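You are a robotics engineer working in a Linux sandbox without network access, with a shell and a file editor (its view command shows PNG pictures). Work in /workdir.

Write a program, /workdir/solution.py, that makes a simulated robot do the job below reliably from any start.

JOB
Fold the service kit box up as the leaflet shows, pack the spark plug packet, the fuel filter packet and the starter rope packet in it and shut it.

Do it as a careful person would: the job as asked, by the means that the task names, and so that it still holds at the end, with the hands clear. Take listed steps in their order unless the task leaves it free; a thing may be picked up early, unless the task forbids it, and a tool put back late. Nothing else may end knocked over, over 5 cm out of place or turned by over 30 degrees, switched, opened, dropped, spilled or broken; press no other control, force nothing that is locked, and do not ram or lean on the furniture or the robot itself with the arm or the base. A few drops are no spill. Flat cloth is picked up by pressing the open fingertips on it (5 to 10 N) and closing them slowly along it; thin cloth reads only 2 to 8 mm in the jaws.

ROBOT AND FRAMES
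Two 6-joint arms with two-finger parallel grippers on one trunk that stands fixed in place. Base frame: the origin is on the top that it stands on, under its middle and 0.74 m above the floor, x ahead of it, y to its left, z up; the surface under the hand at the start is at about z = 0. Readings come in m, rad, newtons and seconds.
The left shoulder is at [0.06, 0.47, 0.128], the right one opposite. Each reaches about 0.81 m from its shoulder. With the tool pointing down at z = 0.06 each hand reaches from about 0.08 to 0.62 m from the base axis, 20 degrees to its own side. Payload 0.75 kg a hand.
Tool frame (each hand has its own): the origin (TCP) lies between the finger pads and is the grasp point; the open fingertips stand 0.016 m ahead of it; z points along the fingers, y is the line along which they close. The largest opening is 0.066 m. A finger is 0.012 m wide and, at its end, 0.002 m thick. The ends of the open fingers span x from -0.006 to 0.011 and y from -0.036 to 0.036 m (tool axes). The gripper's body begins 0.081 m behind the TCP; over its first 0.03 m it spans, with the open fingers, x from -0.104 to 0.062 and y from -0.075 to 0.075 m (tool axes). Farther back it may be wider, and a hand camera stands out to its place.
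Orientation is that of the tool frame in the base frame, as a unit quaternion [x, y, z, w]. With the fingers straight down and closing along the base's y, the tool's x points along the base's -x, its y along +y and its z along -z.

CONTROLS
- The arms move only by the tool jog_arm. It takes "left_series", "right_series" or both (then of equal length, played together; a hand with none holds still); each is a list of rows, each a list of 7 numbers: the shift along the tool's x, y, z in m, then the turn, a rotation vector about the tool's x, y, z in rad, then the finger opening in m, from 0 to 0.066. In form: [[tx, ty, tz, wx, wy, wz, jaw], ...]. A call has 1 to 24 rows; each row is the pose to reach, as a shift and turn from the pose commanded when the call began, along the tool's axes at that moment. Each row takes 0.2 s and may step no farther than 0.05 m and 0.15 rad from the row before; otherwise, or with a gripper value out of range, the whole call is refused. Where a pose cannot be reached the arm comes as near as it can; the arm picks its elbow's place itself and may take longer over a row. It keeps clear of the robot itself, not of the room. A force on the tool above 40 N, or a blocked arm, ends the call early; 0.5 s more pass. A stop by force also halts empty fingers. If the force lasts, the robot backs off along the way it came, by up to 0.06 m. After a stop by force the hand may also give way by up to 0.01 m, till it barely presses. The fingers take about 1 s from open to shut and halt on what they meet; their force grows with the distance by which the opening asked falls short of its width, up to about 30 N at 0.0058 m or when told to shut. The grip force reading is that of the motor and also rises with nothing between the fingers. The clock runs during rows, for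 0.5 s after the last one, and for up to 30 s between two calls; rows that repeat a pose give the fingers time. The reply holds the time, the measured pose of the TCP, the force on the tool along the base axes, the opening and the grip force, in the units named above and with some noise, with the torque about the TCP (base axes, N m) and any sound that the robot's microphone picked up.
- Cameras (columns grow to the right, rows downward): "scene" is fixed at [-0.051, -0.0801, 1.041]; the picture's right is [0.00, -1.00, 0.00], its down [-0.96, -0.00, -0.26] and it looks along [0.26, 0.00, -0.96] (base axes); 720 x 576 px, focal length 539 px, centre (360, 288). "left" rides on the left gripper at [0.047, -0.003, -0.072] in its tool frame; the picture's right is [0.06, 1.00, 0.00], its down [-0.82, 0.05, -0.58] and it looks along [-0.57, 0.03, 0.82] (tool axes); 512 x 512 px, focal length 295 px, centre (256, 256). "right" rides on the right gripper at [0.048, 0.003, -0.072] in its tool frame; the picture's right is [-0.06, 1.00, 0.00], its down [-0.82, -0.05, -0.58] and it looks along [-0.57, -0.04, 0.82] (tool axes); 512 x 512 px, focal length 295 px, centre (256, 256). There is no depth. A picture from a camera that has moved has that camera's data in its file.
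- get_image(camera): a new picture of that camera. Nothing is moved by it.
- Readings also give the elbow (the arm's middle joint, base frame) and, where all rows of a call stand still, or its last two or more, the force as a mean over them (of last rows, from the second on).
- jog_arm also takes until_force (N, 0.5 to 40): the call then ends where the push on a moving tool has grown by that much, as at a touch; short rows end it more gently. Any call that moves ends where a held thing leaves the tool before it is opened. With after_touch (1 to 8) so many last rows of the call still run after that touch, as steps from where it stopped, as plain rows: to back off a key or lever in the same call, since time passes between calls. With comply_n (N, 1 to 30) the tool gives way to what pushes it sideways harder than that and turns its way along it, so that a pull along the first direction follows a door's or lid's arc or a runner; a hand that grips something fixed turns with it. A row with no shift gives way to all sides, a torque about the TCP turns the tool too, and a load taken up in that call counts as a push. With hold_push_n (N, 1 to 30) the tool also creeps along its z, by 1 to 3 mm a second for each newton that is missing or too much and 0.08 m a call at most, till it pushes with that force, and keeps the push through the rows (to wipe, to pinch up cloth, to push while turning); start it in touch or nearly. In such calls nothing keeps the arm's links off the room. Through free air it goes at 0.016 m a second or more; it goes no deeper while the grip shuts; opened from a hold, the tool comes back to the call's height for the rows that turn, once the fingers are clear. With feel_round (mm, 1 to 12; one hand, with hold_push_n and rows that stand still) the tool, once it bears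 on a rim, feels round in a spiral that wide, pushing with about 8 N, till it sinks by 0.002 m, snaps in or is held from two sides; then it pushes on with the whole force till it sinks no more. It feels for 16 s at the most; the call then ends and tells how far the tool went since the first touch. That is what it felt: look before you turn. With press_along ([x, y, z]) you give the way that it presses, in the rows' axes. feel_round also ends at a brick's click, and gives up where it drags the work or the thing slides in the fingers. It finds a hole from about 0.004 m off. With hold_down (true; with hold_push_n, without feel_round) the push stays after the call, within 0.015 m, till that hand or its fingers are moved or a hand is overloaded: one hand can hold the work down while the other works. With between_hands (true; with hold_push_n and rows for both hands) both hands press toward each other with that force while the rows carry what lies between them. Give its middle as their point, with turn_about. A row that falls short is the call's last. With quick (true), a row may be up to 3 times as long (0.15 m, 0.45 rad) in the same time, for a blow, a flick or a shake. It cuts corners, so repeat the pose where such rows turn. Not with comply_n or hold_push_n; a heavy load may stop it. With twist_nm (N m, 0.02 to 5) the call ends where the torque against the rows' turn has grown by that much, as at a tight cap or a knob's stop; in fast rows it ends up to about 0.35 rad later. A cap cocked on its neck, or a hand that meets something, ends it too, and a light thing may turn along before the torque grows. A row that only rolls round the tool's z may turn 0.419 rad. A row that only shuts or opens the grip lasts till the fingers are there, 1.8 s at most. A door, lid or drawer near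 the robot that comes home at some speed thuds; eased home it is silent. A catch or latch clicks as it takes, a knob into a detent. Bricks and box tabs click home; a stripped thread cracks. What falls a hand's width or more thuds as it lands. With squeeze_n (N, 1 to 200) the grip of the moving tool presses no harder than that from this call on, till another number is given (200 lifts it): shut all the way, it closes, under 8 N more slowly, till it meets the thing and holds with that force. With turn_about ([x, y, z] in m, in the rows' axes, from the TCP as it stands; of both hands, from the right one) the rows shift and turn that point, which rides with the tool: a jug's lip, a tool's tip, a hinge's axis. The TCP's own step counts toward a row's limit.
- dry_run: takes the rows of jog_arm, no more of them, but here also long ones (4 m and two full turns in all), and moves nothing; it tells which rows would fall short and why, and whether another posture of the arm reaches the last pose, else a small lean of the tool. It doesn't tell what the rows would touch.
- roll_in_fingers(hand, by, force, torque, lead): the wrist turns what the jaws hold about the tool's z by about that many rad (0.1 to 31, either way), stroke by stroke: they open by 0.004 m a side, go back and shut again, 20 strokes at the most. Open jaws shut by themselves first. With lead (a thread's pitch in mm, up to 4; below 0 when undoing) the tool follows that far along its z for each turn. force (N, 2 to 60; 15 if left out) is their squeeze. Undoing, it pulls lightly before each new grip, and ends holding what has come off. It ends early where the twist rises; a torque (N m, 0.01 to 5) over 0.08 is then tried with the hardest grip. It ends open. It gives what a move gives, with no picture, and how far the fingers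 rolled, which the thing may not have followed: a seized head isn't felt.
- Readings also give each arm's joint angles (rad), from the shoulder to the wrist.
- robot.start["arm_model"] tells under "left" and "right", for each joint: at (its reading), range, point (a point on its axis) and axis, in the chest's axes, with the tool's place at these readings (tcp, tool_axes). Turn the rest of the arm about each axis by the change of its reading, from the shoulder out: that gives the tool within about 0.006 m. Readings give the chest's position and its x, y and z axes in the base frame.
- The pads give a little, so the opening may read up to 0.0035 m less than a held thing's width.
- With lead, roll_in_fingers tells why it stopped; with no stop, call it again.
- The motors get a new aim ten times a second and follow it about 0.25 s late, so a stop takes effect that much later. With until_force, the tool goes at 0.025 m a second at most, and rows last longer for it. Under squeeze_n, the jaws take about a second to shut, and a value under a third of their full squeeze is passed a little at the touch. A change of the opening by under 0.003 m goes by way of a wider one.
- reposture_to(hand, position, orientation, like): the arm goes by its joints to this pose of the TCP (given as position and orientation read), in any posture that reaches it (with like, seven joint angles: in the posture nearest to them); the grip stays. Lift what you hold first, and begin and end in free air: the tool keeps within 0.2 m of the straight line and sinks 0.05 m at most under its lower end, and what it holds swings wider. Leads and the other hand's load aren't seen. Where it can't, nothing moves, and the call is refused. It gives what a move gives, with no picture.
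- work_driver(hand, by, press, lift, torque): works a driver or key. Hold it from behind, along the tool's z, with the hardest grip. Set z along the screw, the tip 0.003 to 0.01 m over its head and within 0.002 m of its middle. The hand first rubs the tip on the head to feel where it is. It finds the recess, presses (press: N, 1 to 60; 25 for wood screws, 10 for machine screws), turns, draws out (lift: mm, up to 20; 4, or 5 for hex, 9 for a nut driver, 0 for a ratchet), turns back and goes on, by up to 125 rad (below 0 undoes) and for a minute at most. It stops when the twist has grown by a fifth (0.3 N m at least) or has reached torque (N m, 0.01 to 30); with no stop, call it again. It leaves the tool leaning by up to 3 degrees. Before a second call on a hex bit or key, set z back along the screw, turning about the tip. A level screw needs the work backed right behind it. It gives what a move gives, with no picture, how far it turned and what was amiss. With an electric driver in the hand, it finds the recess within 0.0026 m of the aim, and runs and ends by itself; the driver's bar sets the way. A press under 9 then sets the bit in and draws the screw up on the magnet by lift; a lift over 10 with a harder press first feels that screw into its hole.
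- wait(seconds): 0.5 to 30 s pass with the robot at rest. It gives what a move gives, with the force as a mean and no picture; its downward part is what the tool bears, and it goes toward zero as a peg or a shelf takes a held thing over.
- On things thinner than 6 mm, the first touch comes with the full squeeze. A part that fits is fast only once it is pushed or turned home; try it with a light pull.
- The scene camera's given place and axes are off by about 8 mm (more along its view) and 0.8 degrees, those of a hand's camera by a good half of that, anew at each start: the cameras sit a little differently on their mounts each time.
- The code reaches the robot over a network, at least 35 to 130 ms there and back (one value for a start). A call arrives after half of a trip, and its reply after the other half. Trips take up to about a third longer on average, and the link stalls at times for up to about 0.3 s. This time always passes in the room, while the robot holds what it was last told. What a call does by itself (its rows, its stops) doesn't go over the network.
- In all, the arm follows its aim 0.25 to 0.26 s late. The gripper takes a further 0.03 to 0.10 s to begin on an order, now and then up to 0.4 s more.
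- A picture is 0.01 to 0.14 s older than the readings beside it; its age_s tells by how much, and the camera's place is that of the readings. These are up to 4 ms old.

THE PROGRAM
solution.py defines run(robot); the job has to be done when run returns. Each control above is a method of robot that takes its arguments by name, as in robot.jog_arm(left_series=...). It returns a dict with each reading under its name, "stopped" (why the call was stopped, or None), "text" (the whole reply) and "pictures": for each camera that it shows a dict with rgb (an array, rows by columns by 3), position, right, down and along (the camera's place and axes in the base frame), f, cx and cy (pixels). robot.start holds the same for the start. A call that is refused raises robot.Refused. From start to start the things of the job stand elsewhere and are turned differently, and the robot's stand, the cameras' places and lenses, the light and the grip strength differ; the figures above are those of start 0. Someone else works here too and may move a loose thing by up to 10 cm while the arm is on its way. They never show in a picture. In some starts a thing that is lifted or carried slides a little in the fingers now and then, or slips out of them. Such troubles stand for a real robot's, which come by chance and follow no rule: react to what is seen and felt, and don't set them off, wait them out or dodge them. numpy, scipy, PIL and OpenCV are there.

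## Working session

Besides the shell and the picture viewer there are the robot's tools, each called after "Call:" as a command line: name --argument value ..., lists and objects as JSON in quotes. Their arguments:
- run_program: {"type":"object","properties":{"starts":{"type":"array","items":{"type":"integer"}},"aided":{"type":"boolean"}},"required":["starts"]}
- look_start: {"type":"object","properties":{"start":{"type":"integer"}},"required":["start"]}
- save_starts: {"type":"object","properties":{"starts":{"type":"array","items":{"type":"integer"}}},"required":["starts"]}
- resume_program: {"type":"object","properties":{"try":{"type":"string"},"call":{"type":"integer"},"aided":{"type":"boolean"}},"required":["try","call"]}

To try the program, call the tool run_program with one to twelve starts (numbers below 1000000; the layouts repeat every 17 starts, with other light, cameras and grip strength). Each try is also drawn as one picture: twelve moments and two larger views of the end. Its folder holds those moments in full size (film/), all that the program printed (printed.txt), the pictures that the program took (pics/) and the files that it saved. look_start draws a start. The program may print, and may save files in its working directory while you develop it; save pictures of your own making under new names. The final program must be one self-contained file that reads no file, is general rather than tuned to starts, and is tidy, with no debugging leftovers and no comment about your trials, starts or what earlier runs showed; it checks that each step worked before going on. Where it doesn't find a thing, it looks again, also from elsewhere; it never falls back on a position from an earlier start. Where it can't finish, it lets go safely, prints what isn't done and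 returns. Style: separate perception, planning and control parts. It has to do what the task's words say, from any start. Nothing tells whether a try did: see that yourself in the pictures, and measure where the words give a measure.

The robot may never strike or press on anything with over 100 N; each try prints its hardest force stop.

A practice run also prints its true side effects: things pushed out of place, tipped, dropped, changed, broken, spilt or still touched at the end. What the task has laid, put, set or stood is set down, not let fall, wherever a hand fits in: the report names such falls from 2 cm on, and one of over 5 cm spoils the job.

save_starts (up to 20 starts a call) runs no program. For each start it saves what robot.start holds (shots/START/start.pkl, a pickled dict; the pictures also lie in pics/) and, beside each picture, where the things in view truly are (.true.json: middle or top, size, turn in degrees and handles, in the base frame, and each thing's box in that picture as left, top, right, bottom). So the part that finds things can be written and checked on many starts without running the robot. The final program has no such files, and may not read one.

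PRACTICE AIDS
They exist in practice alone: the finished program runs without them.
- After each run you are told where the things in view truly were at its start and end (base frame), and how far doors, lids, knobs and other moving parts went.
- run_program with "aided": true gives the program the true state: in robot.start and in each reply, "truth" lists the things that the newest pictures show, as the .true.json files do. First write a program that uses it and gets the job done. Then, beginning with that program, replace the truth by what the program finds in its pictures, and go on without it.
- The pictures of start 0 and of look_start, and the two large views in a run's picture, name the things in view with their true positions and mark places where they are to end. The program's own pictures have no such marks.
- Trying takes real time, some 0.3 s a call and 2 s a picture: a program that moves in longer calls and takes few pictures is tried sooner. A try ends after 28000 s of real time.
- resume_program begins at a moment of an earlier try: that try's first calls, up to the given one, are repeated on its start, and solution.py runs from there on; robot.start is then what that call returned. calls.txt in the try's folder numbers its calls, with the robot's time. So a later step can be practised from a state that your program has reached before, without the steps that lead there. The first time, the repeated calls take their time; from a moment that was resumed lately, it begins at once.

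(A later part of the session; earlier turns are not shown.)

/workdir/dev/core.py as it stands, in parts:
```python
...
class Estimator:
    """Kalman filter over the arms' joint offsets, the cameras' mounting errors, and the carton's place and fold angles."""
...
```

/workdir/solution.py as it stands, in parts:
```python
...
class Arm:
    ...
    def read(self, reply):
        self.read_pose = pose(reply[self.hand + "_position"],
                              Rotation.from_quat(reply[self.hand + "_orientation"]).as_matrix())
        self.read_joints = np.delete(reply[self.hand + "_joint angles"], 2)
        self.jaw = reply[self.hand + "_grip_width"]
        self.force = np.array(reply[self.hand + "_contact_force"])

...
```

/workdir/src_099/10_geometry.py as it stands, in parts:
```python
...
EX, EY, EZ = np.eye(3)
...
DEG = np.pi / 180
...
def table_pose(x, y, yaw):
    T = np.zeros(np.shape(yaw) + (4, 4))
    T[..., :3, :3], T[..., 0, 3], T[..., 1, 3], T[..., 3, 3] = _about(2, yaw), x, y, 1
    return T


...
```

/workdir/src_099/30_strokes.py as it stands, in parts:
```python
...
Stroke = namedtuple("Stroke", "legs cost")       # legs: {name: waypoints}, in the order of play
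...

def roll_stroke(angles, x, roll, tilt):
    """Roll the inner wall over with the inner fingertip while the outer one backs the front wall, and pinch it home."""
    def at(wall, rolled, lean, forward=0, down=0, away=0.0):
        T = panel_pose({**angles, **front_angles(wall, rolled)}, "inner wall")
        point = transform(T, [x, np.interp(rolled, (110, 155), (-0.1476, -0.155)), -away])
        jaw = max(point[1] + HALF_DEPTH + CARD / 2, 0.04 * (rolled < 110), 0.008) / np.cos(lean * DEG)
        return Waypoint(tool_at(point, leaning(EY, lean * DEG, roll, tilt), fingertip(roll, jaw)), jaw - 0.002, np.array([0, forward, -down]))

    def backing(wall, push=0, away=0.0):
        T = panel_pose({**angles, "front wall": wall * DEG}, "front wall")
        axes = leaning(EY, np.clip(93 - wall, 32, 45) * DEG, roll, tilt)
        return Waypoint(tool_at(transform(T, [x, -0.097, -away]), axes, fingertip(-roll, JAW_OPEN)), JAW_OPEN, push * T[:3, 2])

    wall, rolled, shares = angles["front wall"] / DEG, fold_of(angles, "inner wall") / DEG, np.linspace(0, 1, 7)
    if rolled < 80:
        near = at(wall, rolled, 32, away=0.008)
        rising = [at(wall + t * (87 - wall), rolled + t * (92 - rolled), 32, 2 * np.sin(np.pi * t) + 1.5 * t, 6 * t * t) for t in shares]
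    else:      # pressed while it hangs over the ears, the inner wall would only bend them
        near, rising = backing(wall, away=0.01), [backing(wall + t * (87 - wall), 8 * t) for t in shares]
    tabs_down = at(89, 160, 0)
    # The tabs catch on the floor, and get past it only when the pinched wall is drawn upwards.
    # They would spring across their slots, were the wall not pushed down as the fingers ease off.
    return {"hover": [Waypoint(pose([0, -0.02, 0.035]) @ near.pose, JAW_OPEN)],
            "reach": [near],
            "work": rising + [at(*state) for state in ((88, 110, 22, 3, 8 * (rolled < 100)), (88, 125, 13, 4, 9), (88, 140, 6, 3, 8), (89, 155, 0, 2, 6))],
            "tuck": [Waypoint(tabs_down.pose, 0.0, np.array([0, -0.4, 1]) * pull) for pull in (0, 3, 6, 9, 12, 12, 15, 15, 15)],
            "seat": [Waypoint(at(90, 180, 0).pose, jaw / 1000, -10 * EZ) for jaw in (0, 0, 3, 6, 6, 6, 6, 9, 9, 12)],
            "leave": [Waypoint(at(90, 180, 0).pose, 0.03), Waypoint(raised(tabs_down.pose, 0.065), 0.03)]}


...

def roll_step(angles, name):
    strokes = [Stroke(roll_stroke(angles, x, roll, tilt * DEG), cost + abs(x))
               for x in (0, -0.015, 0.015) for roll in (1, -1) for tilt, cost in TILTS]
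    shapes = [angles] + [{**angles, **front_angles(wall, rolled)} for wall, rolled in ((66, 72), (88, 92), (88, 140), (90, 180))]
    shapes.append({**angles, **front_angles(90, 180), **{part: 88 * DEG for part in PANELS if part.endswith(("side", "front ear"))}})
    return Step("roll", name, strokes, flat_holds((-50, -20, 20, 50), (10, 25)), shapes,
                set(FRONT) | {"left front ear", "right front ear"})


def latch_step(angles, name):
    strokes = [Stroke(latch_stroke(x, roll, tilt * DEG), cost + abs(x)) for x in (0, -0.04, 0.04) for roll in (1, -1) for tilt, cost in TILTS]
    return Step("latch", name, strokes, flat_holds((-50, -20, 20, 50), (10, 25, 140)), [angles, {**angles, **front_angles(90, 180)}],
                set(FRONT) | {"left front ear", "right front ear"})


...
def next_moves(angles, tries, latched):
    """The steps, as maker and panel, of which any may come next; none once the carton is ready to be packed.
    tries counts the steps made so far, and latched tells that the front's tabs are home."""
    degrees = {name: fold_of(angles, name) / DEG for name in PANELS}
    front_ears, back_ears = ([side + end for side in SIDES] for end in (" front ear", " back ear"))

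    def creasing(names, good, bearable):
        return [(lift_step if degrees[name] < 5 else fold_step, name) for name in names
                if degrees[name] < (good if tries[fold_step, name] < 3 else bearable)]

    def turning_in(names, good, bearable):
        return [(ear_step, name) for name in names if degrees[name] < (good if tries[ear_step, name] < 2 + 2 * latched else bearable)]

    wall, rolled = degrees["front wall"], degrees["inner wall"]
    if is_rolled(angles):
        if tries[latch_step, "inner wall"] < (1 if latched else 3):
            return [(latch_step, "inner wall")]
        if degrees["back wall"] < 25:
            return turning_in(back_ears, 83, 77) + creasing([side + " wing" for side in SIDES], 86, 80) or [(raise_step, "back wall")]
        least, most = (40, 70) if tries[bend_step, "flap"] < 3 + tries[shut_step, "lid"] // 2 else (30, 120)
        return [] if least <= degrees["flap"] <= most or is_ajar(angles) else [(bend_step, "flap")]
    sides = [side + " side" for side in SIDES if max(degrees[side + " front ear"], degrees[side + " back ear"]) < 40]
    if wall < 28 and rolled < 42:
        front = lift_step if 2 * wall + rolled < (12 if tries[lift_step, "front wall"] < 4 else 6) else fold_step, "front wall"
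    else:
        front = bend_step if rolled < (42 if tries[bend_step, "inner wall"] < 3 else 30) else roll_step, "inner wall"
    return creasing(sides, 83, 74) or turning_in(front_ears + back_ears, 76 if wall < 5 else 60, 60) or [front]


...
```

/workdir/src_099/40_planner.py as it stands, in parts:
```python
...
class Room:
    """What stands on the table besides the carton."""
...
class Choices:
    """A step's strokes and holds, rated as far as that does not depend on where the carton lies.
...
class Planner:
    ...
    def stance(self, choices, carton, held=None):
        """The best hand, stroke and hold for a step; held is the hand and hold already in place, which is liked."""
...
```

View /workdir/v/last_308.jpg

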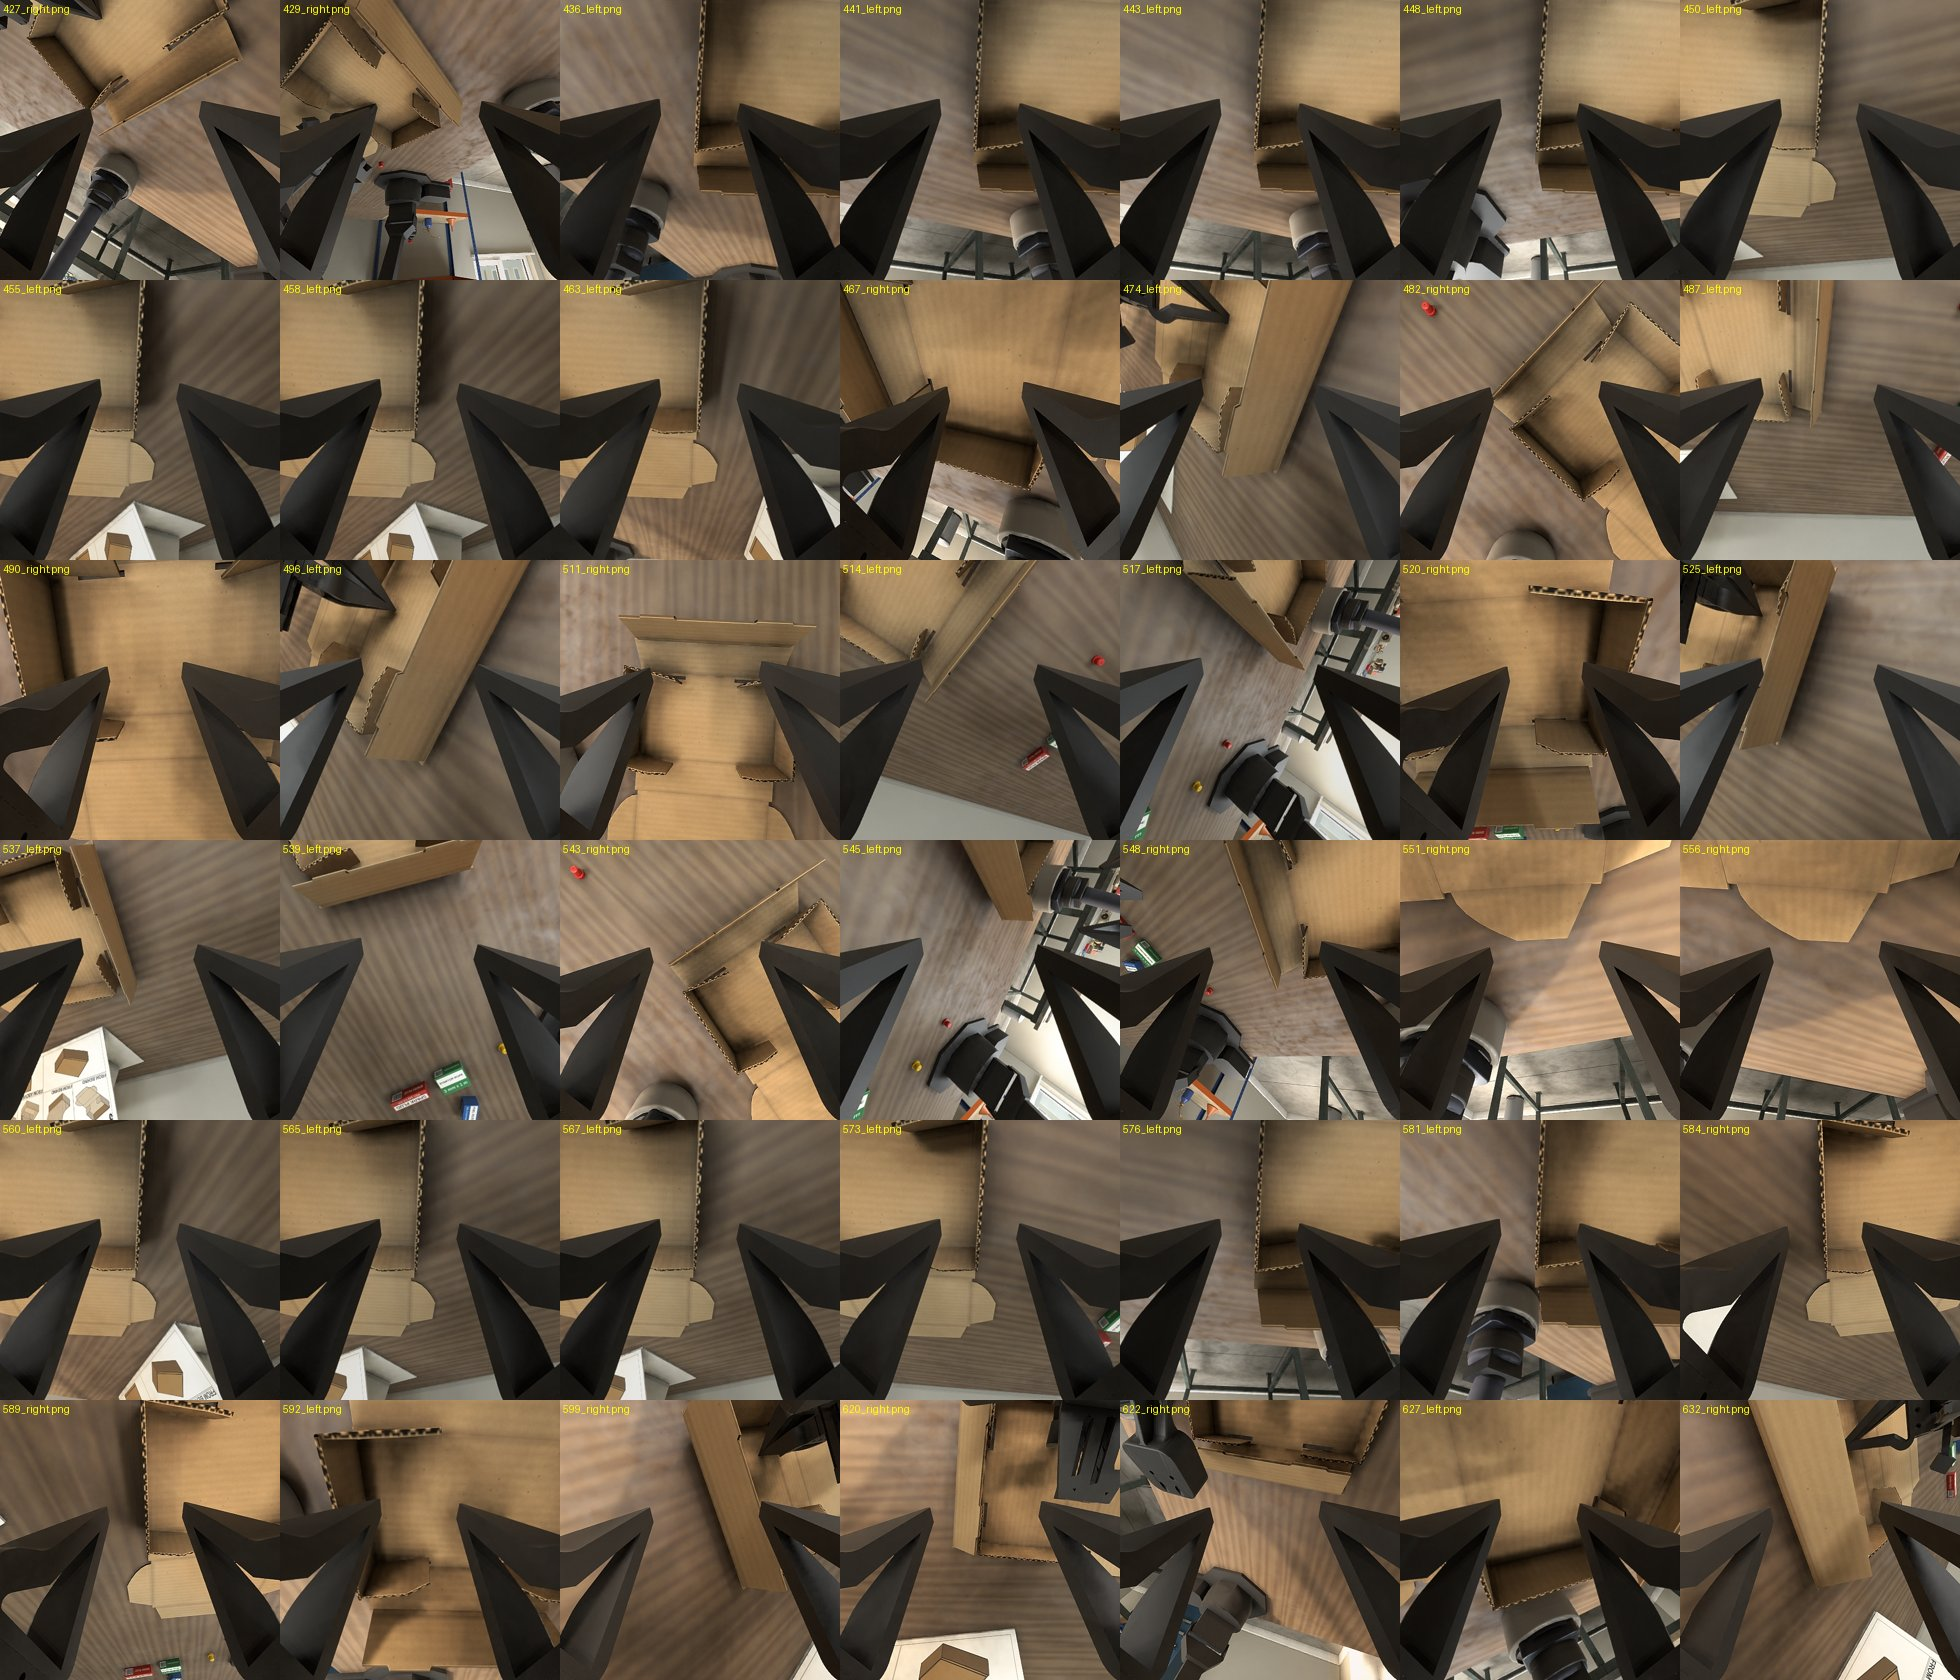

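View /workdir/v/last_302.jpg

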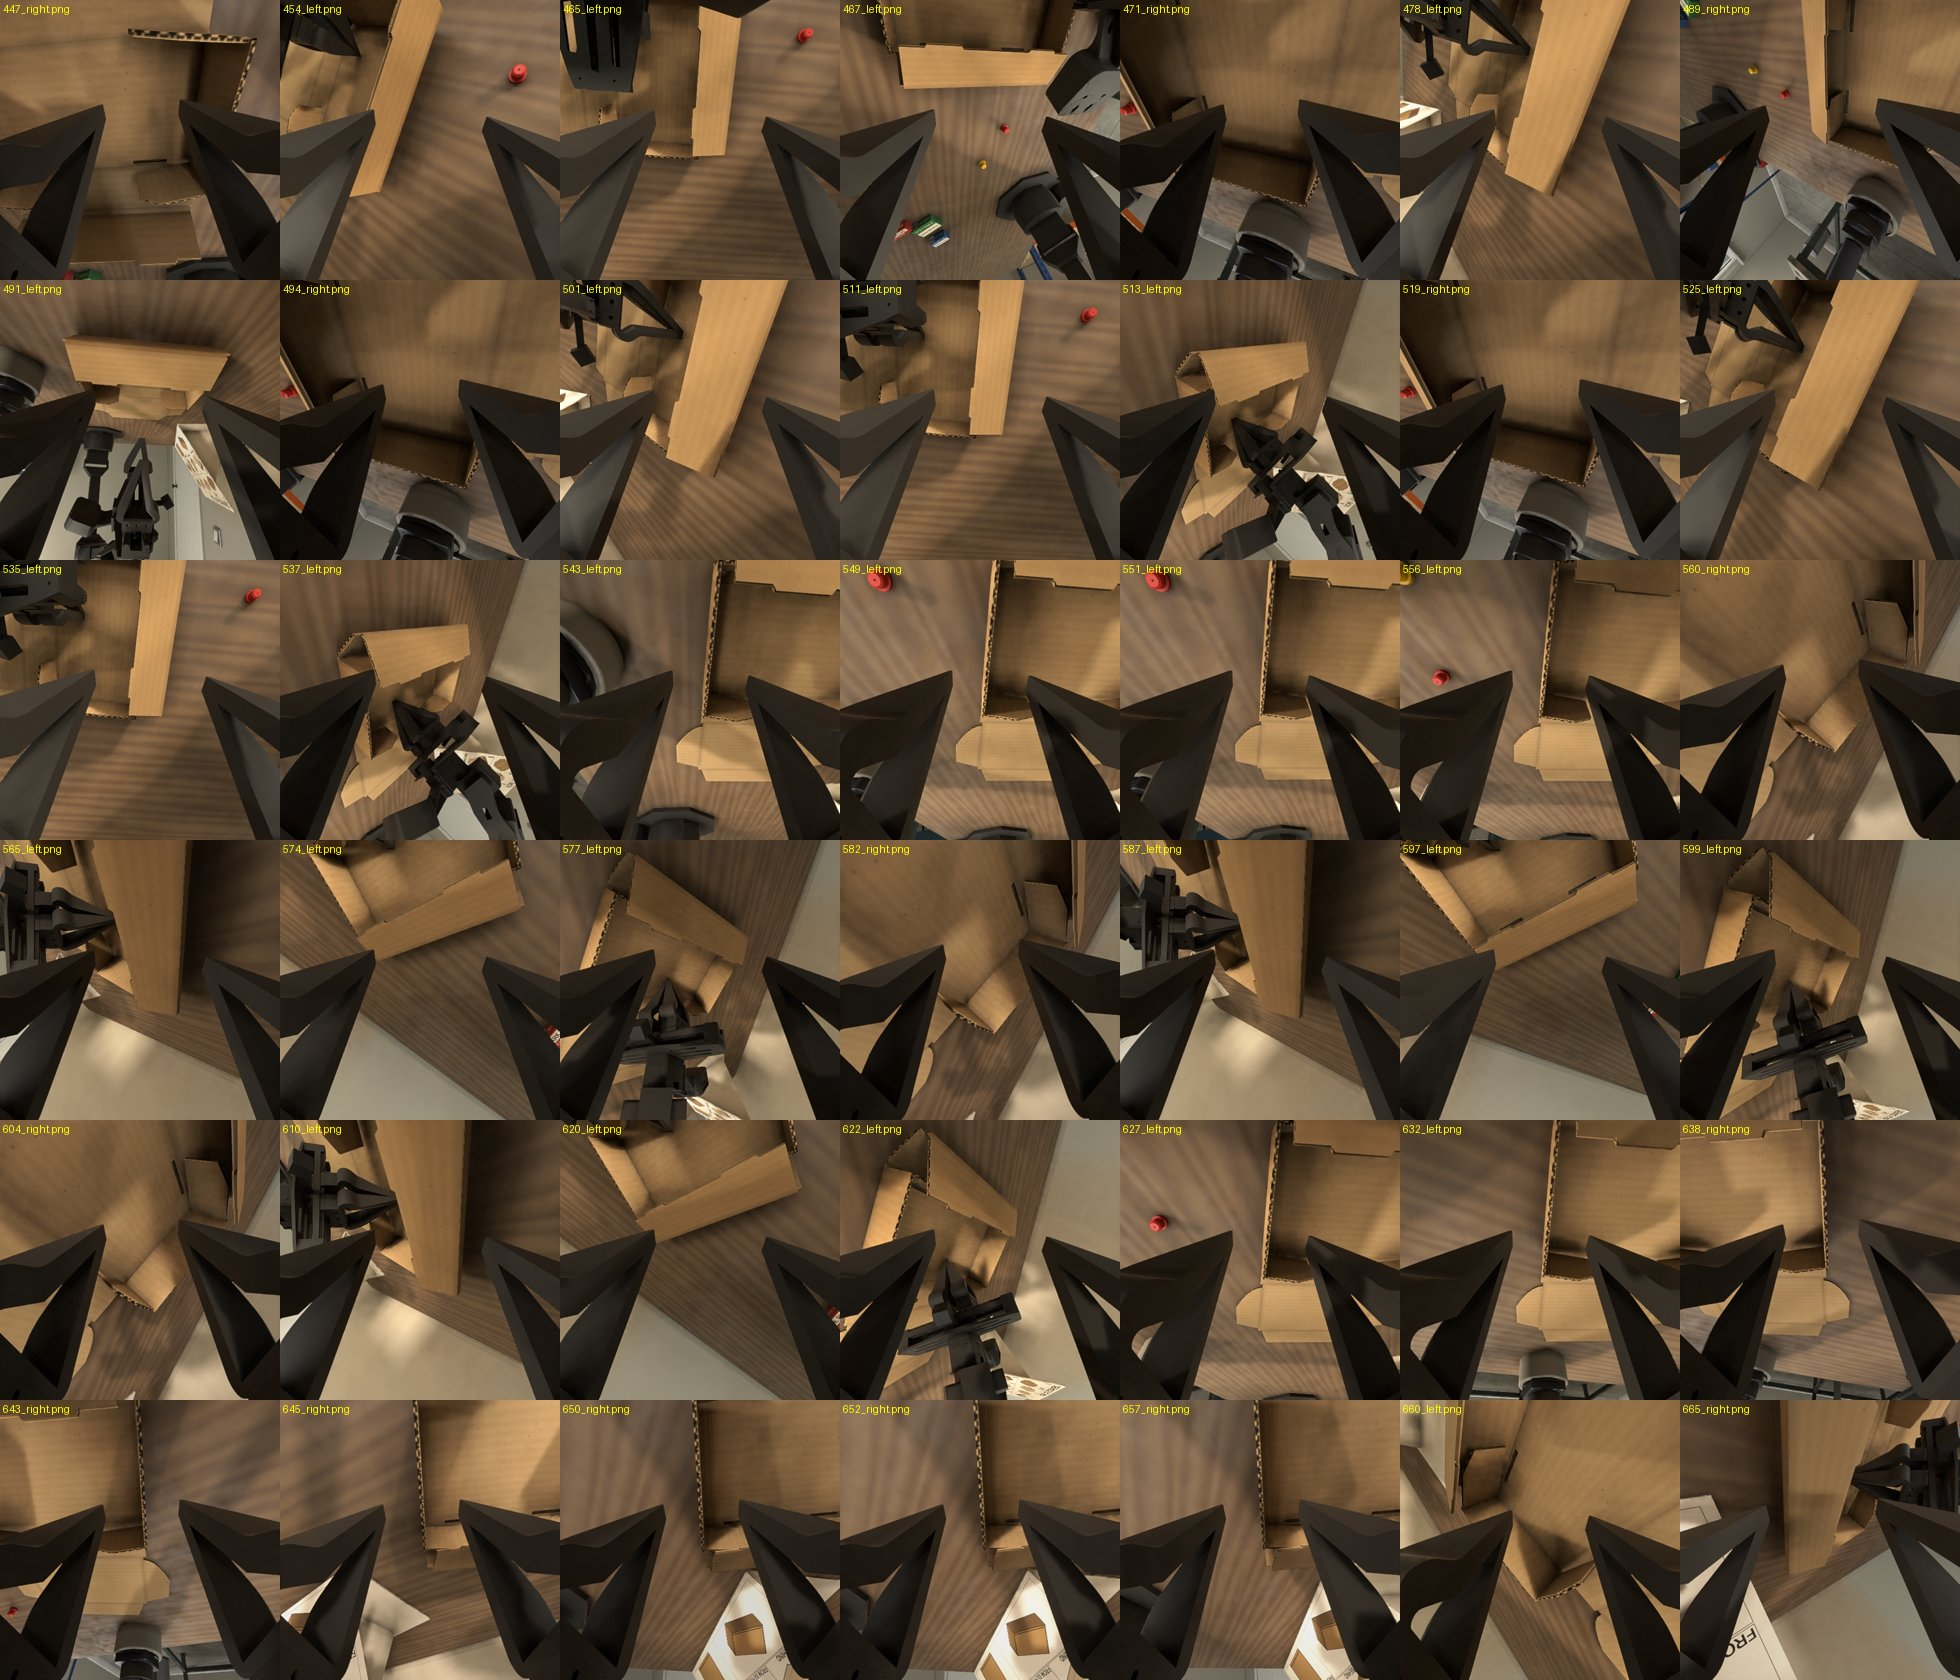

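```bash
cd /workdir; python3 - <<'E'
from PIL import Image, ImageDraw
import glob,os
s=302
fs=sorted(glob.glob(f'runs/099_start{s}/pics/*_left.png')+glob.glob(f'runs/099_start{s}/pics/*_right.png'))[-91:-42]
W=Image.new('RGB',(7*270,7*270))
for k,f in enumerate(fs):
    im=Image.open(f).convert('RGB').resize((270,270)); ImageDraw.Draw(im).text((3,3),os.path.basename(f),fill=(255,255,0))
    W.paste(im,((k%7)*270,(k//7)*270))
W.save(f'v/pre_{s}.jpg',quality=85)
E
grep -n "def fold_of" -A14 src/10_geometry.py; grep -n "def folded" -A10 src/10_geometry.py; grep -n "def rest_after" -A6 src/10_geometry.py;  grep -n "def blur_front" -A10 src/20_perception.py; nproc
```

```text
353:def fold_of(angles, name):
354-    return sum(angles[part] for part in folded(name, 0))
355-
356-
357-ROLLED = {"front wall": 89.5 * DEG, "wall top": 86 * DEG, "inner wall": 93 * DEG}
358-
359-
360-def is_rolled(angles):
361-    """Whether the front stands as it only does with its tabs in their slots."""
362-    return angles["front wall"] > 80 * DEG and fold_of(angles, "inner wall") > 155 * DEG
363-
364-
365-def tucked(wall, slope):
366-    """The folds of a lid that slopes up by so much from level, with its flap's edge against the inner wall."""
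367-    ridge = HALF_DEPTH + (LID_HINGE - HALF_DEPTH) * np.cos(wall) - (FLAP_HINGE - LID_HINGE) * np.cos(slope)
344:def folded(name, fold):
345-    """The angles that make up a fold. The narrow wall top and the inner wall go together, under the latter's name;
346-    the lower of their creases takes the fold first."""
347-    if name != "inner wall":
348-        return {name: fold}
349-    lower = min(max(fold / 2, fold - 20 * DEG), 90 * DEG)
350-    return {"wall top": lower, "inner wall": fold - lower}
351-
352-
353-def fold_of(angles, name):
354-    return sum(angles[part] for part in folded(name, 0))
435:def rest_after(fold):
436-    return max(0.0, CREASE_SET * (fold - CREASE_RANGE))
437-
438-
439-def crease_moment(name, angle, rest):
440-    length, farthest = np.ptp(PANELS[name].outline @ HINGE_AXES[name][:2]), CREASE_RANGE + max(rest, 0) / CREASE_SET
441-    return CREASE_MOMENT * length * np.clip((angle - rest) / (farthest - rest), -1, 1)
336:    def blur_front(self):
337-        """The two creases on top of the front wall lie so close together that only their sum is well known."""
338-        parts, way = [self.FOLDS.start + NUMBERS[name] for name in FRONT], 0.4 * np.array([-0.14, 1, -0.86])
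339-        self.covariance[np.ix_(parts, parts)] += np.outer(way, way)
340-
341-    def loosen(self, shift, turn, fold=0.0):
342-        """The carton may have moved by about so much; a crease that has been bent may have, too."""
343-        folds = fold * np.where(np.abs(self.state[self.FOLDS]) > 2 * DEG, 1, 0.3) * (np.arange(len(PANELS)) > 0)
344-        self.covariance[30:, 30:] += np.diag(np.r_[shift, shift, turn, folds] ** 2)
345-
346-    # ---- what the pictures tell ----
2
```

View /workdir/v/pre_302.jpg

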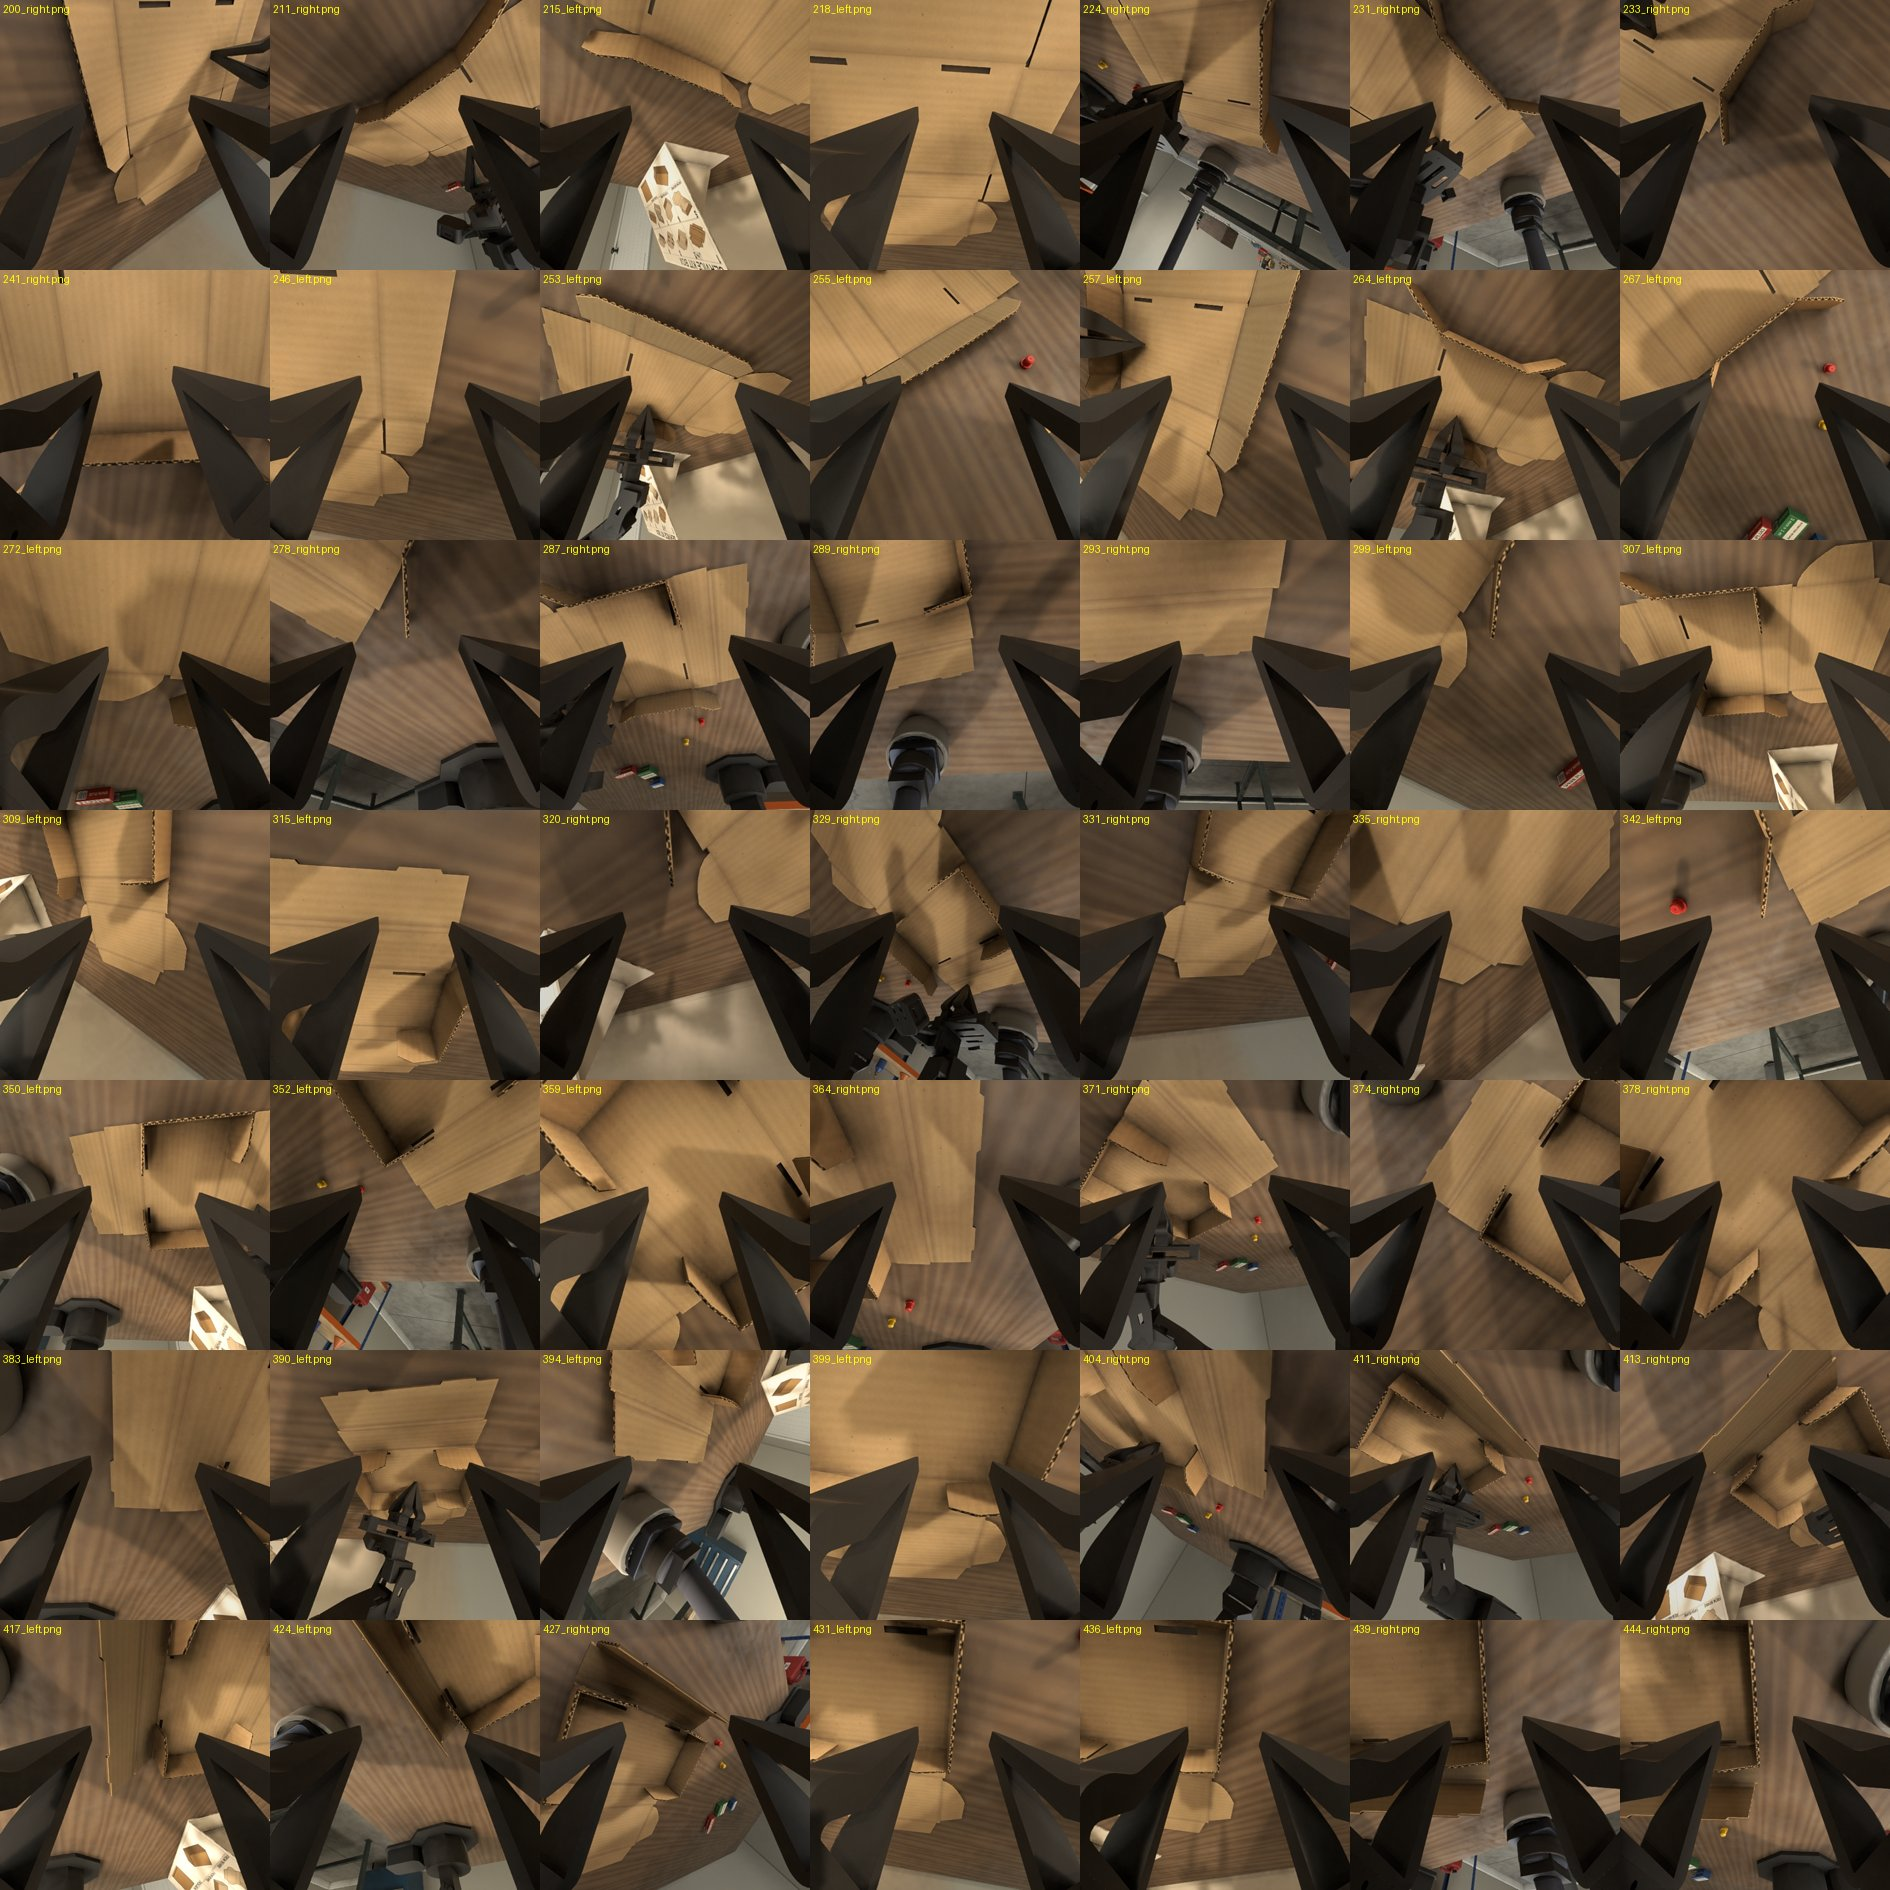

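```bash
cd /workdir; grep -n "roll_step\|^import\|^from" src/*.py; grep -n "force" src/40_planner.py | head -20; grep -n "overloads" -B2 -A2 src/50_servo.py | head -60; grep -n "CREASE_" src/10_geometry.py | head -3
python3 - <<'E'
import sys
sys.path.insert(0,'dev'); from ed import *
p='src/30_strokes.py'
sub(p,'def roll_stroke(angles, x, roll, tilt):','def roll_stroke(angles, x, seating, roll, tilt):')
sub(p,'jaw / 1000, -10 * EZ) for jaw in','jaw / 1000, -seating * EZ) for jaw in')
sub(p,'''def roll_step(angles, name):
    strokes = [Stroke(roll_stroke(angles, x, roll, tilt * DEG), cost + abs(x))''','''def roll_step(angles, name, seating=10):
    strokes = [Stroke(roll_stroke(angles, x, seating, roll, tilt * DEG), cost + abs(x))''')
sub(p,'''def latch_step(angles, name):''','''def firm_roll_step(angles, name):
    """A wall top that is poorly creased holds the tabs above their slots, unless the inner wall is drawn down harder."""
    return roll_step(angles, name, 21)


def latch_step(angles, name):''')
sub(p,'''        front = bend_step if rolled < (42 if tries[bend_step, "inner wall"] < 3 else 30) else roll_step, "inner wall"''',
'''        rolling = firm_roll_step if tries[roll_step, "inner wall"] > 2 + tries[firm_roll_step, "inner wall"] else roll_step
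        front = bend_step if rolled < (42 if tries[bend_step, "inner wall"] < 3 else 30) else rolling, "inner wall"''')
E
cat src/[0-9]*.py > /tmp/cand.py; python3 - <<'E'
import sys,time
sys.path.insert(0,'/tmp'); import cand as S, numpy as np
from collections import Counter
D=S.DEG
a={n:0.0 for n in S.PANELS}
a.update({n:86*D for n in S.PANELS if n.endswith(('side','ear'))})
a.update({'front wall':52*D,'wall top':40*D,'inner wall':65*D})
t=Counter()
for k in range(13):
    m=S.next_moves(a,t,False); t[m[0]]+=1; print(m[0][0].__name__,t[m[0]],end='; ')
print()
est,room=S.Estimator(),S.Room(); pl=S.Planner(room,est)
room.leaflet=None
for mk in (S.roll_step,S.firm_roll_step):
    ch=S.Choices(mk(a,'inner wall'))
    out=[]
    for pl_ in [(0.3,0,0),(0.3,0,1.57),(0.3,-0.1,-1.57),(0.35,0.1,3.14),(0.25,0,0.8),(0.25,0,-2.3)]:
        try: out.append(round(float(pl.stance(ch,S.table_pose(*pl_),None).score),2))
        except Exception as e: out.append(repr(e)[:60])
    print(mk.__name__,out)
E
```

```text
src/10_geometry.py:8:import contextlib
src/10_geometry.py:9:import copy
src/10_geometry.py:10:import functools
src/10_geometry.py:11:import itertools
src/10_geometry.py:12:import re
src/10_geometry.py:13:from collections import Counter, namedtuple
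src/10_geometry.py:15:import cv2
src/10_geometry.py:16:import numpy as np
src/10_geometry.py:17:from scipy.optimize import least_squares
src/10_geometry.py:18:from scipy.sparse import csgraph, csr_matrix
src/10_geometry.py:19:from scipy.spatial.distance import cdist
src/10_geometry.py:20:from scipy.spatial.transform import Rotation
src/30_strokes.py:345:def roll_step(angles, name):
src/30_strokes.py:449:        front = bend_step if rolled < (42 if tries[bend_step, "inner wall"] < 3 else 30) else roll_step, "inner wall"
35:Keys = namedtuple("Keys", "poses jaws forces stages")
48:                    or np.linalg.norm(point.force - keys[-1][2]) > 7):
53:def as_commanded(balls, forces):
56:    shift = forces * [0.0018, 0.0018, 0.0008] + 0.025 * EZ
60:def gap_between_arms(hand, joints, jaws, forces, holder):
64:    for q, jaw, force in zip(joints, jaws, forces):
65:        gaps.append(gap_between(arm_balls(hand, q + joint_yield(hand, q, force), jaw),
66:                                arm_balls(other, holder + joint_yield(other, holder, bracing(force)), 0.0)))
98:        self.pair_ratings = np.array([np.minimum(gap_between(balls[keep], as_commanded(path, keys.forces)) / 0.02,
104:        return (0.95 - np.abs(np.cross(levers, keys.forces[:, None])[..., 2]).max(0)) / 0.55
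135:    def reach(self, hand, poses, jaws, forces=None):
136:        """Rating of each path of tool poses (..., n, 4, 4) by joint limits, by the forces to exert and by the room."""
141:        # with the elbow nearly straight or nearly shut, the joints' friction reads as so much force that little is left to work with
144:        if good.any() and forces is not None and forces.any():
145:            ratings[good] = np.minimum(ratings[good], (40 - push_reading(hand, q[good], forces[good]).max(-1)) / 10)
153:        strokes = np.stack([self.reach(hand, cartons[:, None] @ keys.poses, keys.jaws, keys.forces @ np.swapaxes(cartons[:, :3, :3], 1, 2))
181:                (poses, jaws, forces, _), hold = choices.keys[i], choices.holds[j] if choices.step.holds else None
183:                gap = gap_between_arms(hand, solve_joints(hand, carton @ poses), jaws, forces @ carton[:3, :3].T, holder)
76-        self.balances = {camera: WhiteBalance() for camera in ("scene",) + HANDS}
77-        self.clicks = 0
78:        self.overloads = 0          # each makes the arms press less, till a step has worked
79-        self.carrying = False       # otherwise it is no harm when card slides out of the fingers
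80-        self._read(robot.start)
--
141-                shares = np.linspace(1, 0.3, 15)
142-                readings = np.linalg.norm(np.outer(shares, force) + friction_force(hand, joints, heading), axis=1)
143:                yielding = yielding * shares[np.argmin(np.maximum(readings, self.SAFE_READING - 3 * min(self.overloads, 3)))]
144-            rows.append((forward(hand, joints + arm.lead(joints, heading) + yielding), jaw, heading, np.abs(change) > 0.004))
145-            before = joints
--
171-                    self.guess_command(hand)
172-                if "left the tool" not in stop or self.carrying:
173:                    self.overloads += "force" in stop
174-                    raise (Overload if "force" in stop else Trouble)("the arm %s" % re.split(r" \(the|;", stop)[0])
175-                rows = batch[min(int(re.search(r"row (\d+)", stop).group(1)), len(batch)) - 1:] + rows
432:CREASE_MOMENT, CREASE_RANGE, CREASE_SET = 1.8, 14.5 * DEG, 0.585      # the moment in N m per m of crease
436:    return max(0.0, CREASE_SET * (fold - CREASE_RANGE))
440:    length, farthest = np.ptp(PANELS[name].outline @ HINGE_AXES[name][:2]), CREASE_RANGE + max(rest, 0) / CREASE_SET
roll_step 1; roll_step 2; roll_step 3; firm_roll_step 1; roll_step 4; firm_roll_step 2; roll_step 5; firm_roll_step 3; roll_step 6; firm_roll_step 4; roll_step 7; firm_roll_step 5; roll_step 8; 
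roll_step [0.69, 0.07, 0.46, 0.71, 0.48, 0.19]
firm_roll_step [0.69, 0.07, 0.46, 0.71, 0.48, 0.16]
```

```bash
cd /workdir; cp /tmp/cand.py solution.py; cp -r src src_100; python3 -c "import ast;ast.parse(open('solution.py').read());print('ok')"; diff <(cat src_099/[0-9]*.py) solution.py
```

```text
ok
1214c1214
< def roll_stroke(angles, x, roll, tilt):
---
> def roll_stroke(angles, x, seating, roll, tilt):
1240c1240
<             "seat": [Waypoint(at(90, 180, 0).pose, jaw / 1000, -10 * EZ) for jaw in (0, 0, 3, 6, 6, 6, 6, 9, 9, 12)],
---
>             "seat": [Waypoint(at(90, 180, 0).pose, jaw / 1000, -seating * EZ) for jaw in (0, 0, 3, 6, 6, 6, 6, 9, 9, 12)],
1404,1405c1404,1405
< def roll_step(angles, name):
<     strokes = [Stroke(roll_stroke(angles, x, roll, tilt * DEG), cost + abs(x))
---
> def roll_step(angles, name, seating=10):
>     strokes = [Stroke(roll_stroke(angles, x, seating, roll, tilt * DEG), cost + abs(x))
1412a1413,1417
> def firm_roll_step(angles, name):
>     """A wall top that is poorly creased holds the tabs above their slots, unless the inner wall is drawn down harder."""
>     return roll_step(angles, name, 21)
> 
> 
1508c1513,1514
<         front = bend_step if rolled < (42 if tries[bend_step, "inner wall"] < 3 else 30) else roll_step, "inner wall"
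---
>         rolling = firm_roll_step if tries[roll_step, "inner wall"] > 2 + tries[firm_roll_step, "inner wall"] else roll_step
>         front = bend_step if rolled < (42 if tries[bend_step, "inner wall"] < 3 else 30) else rolling, "inner wall"
```

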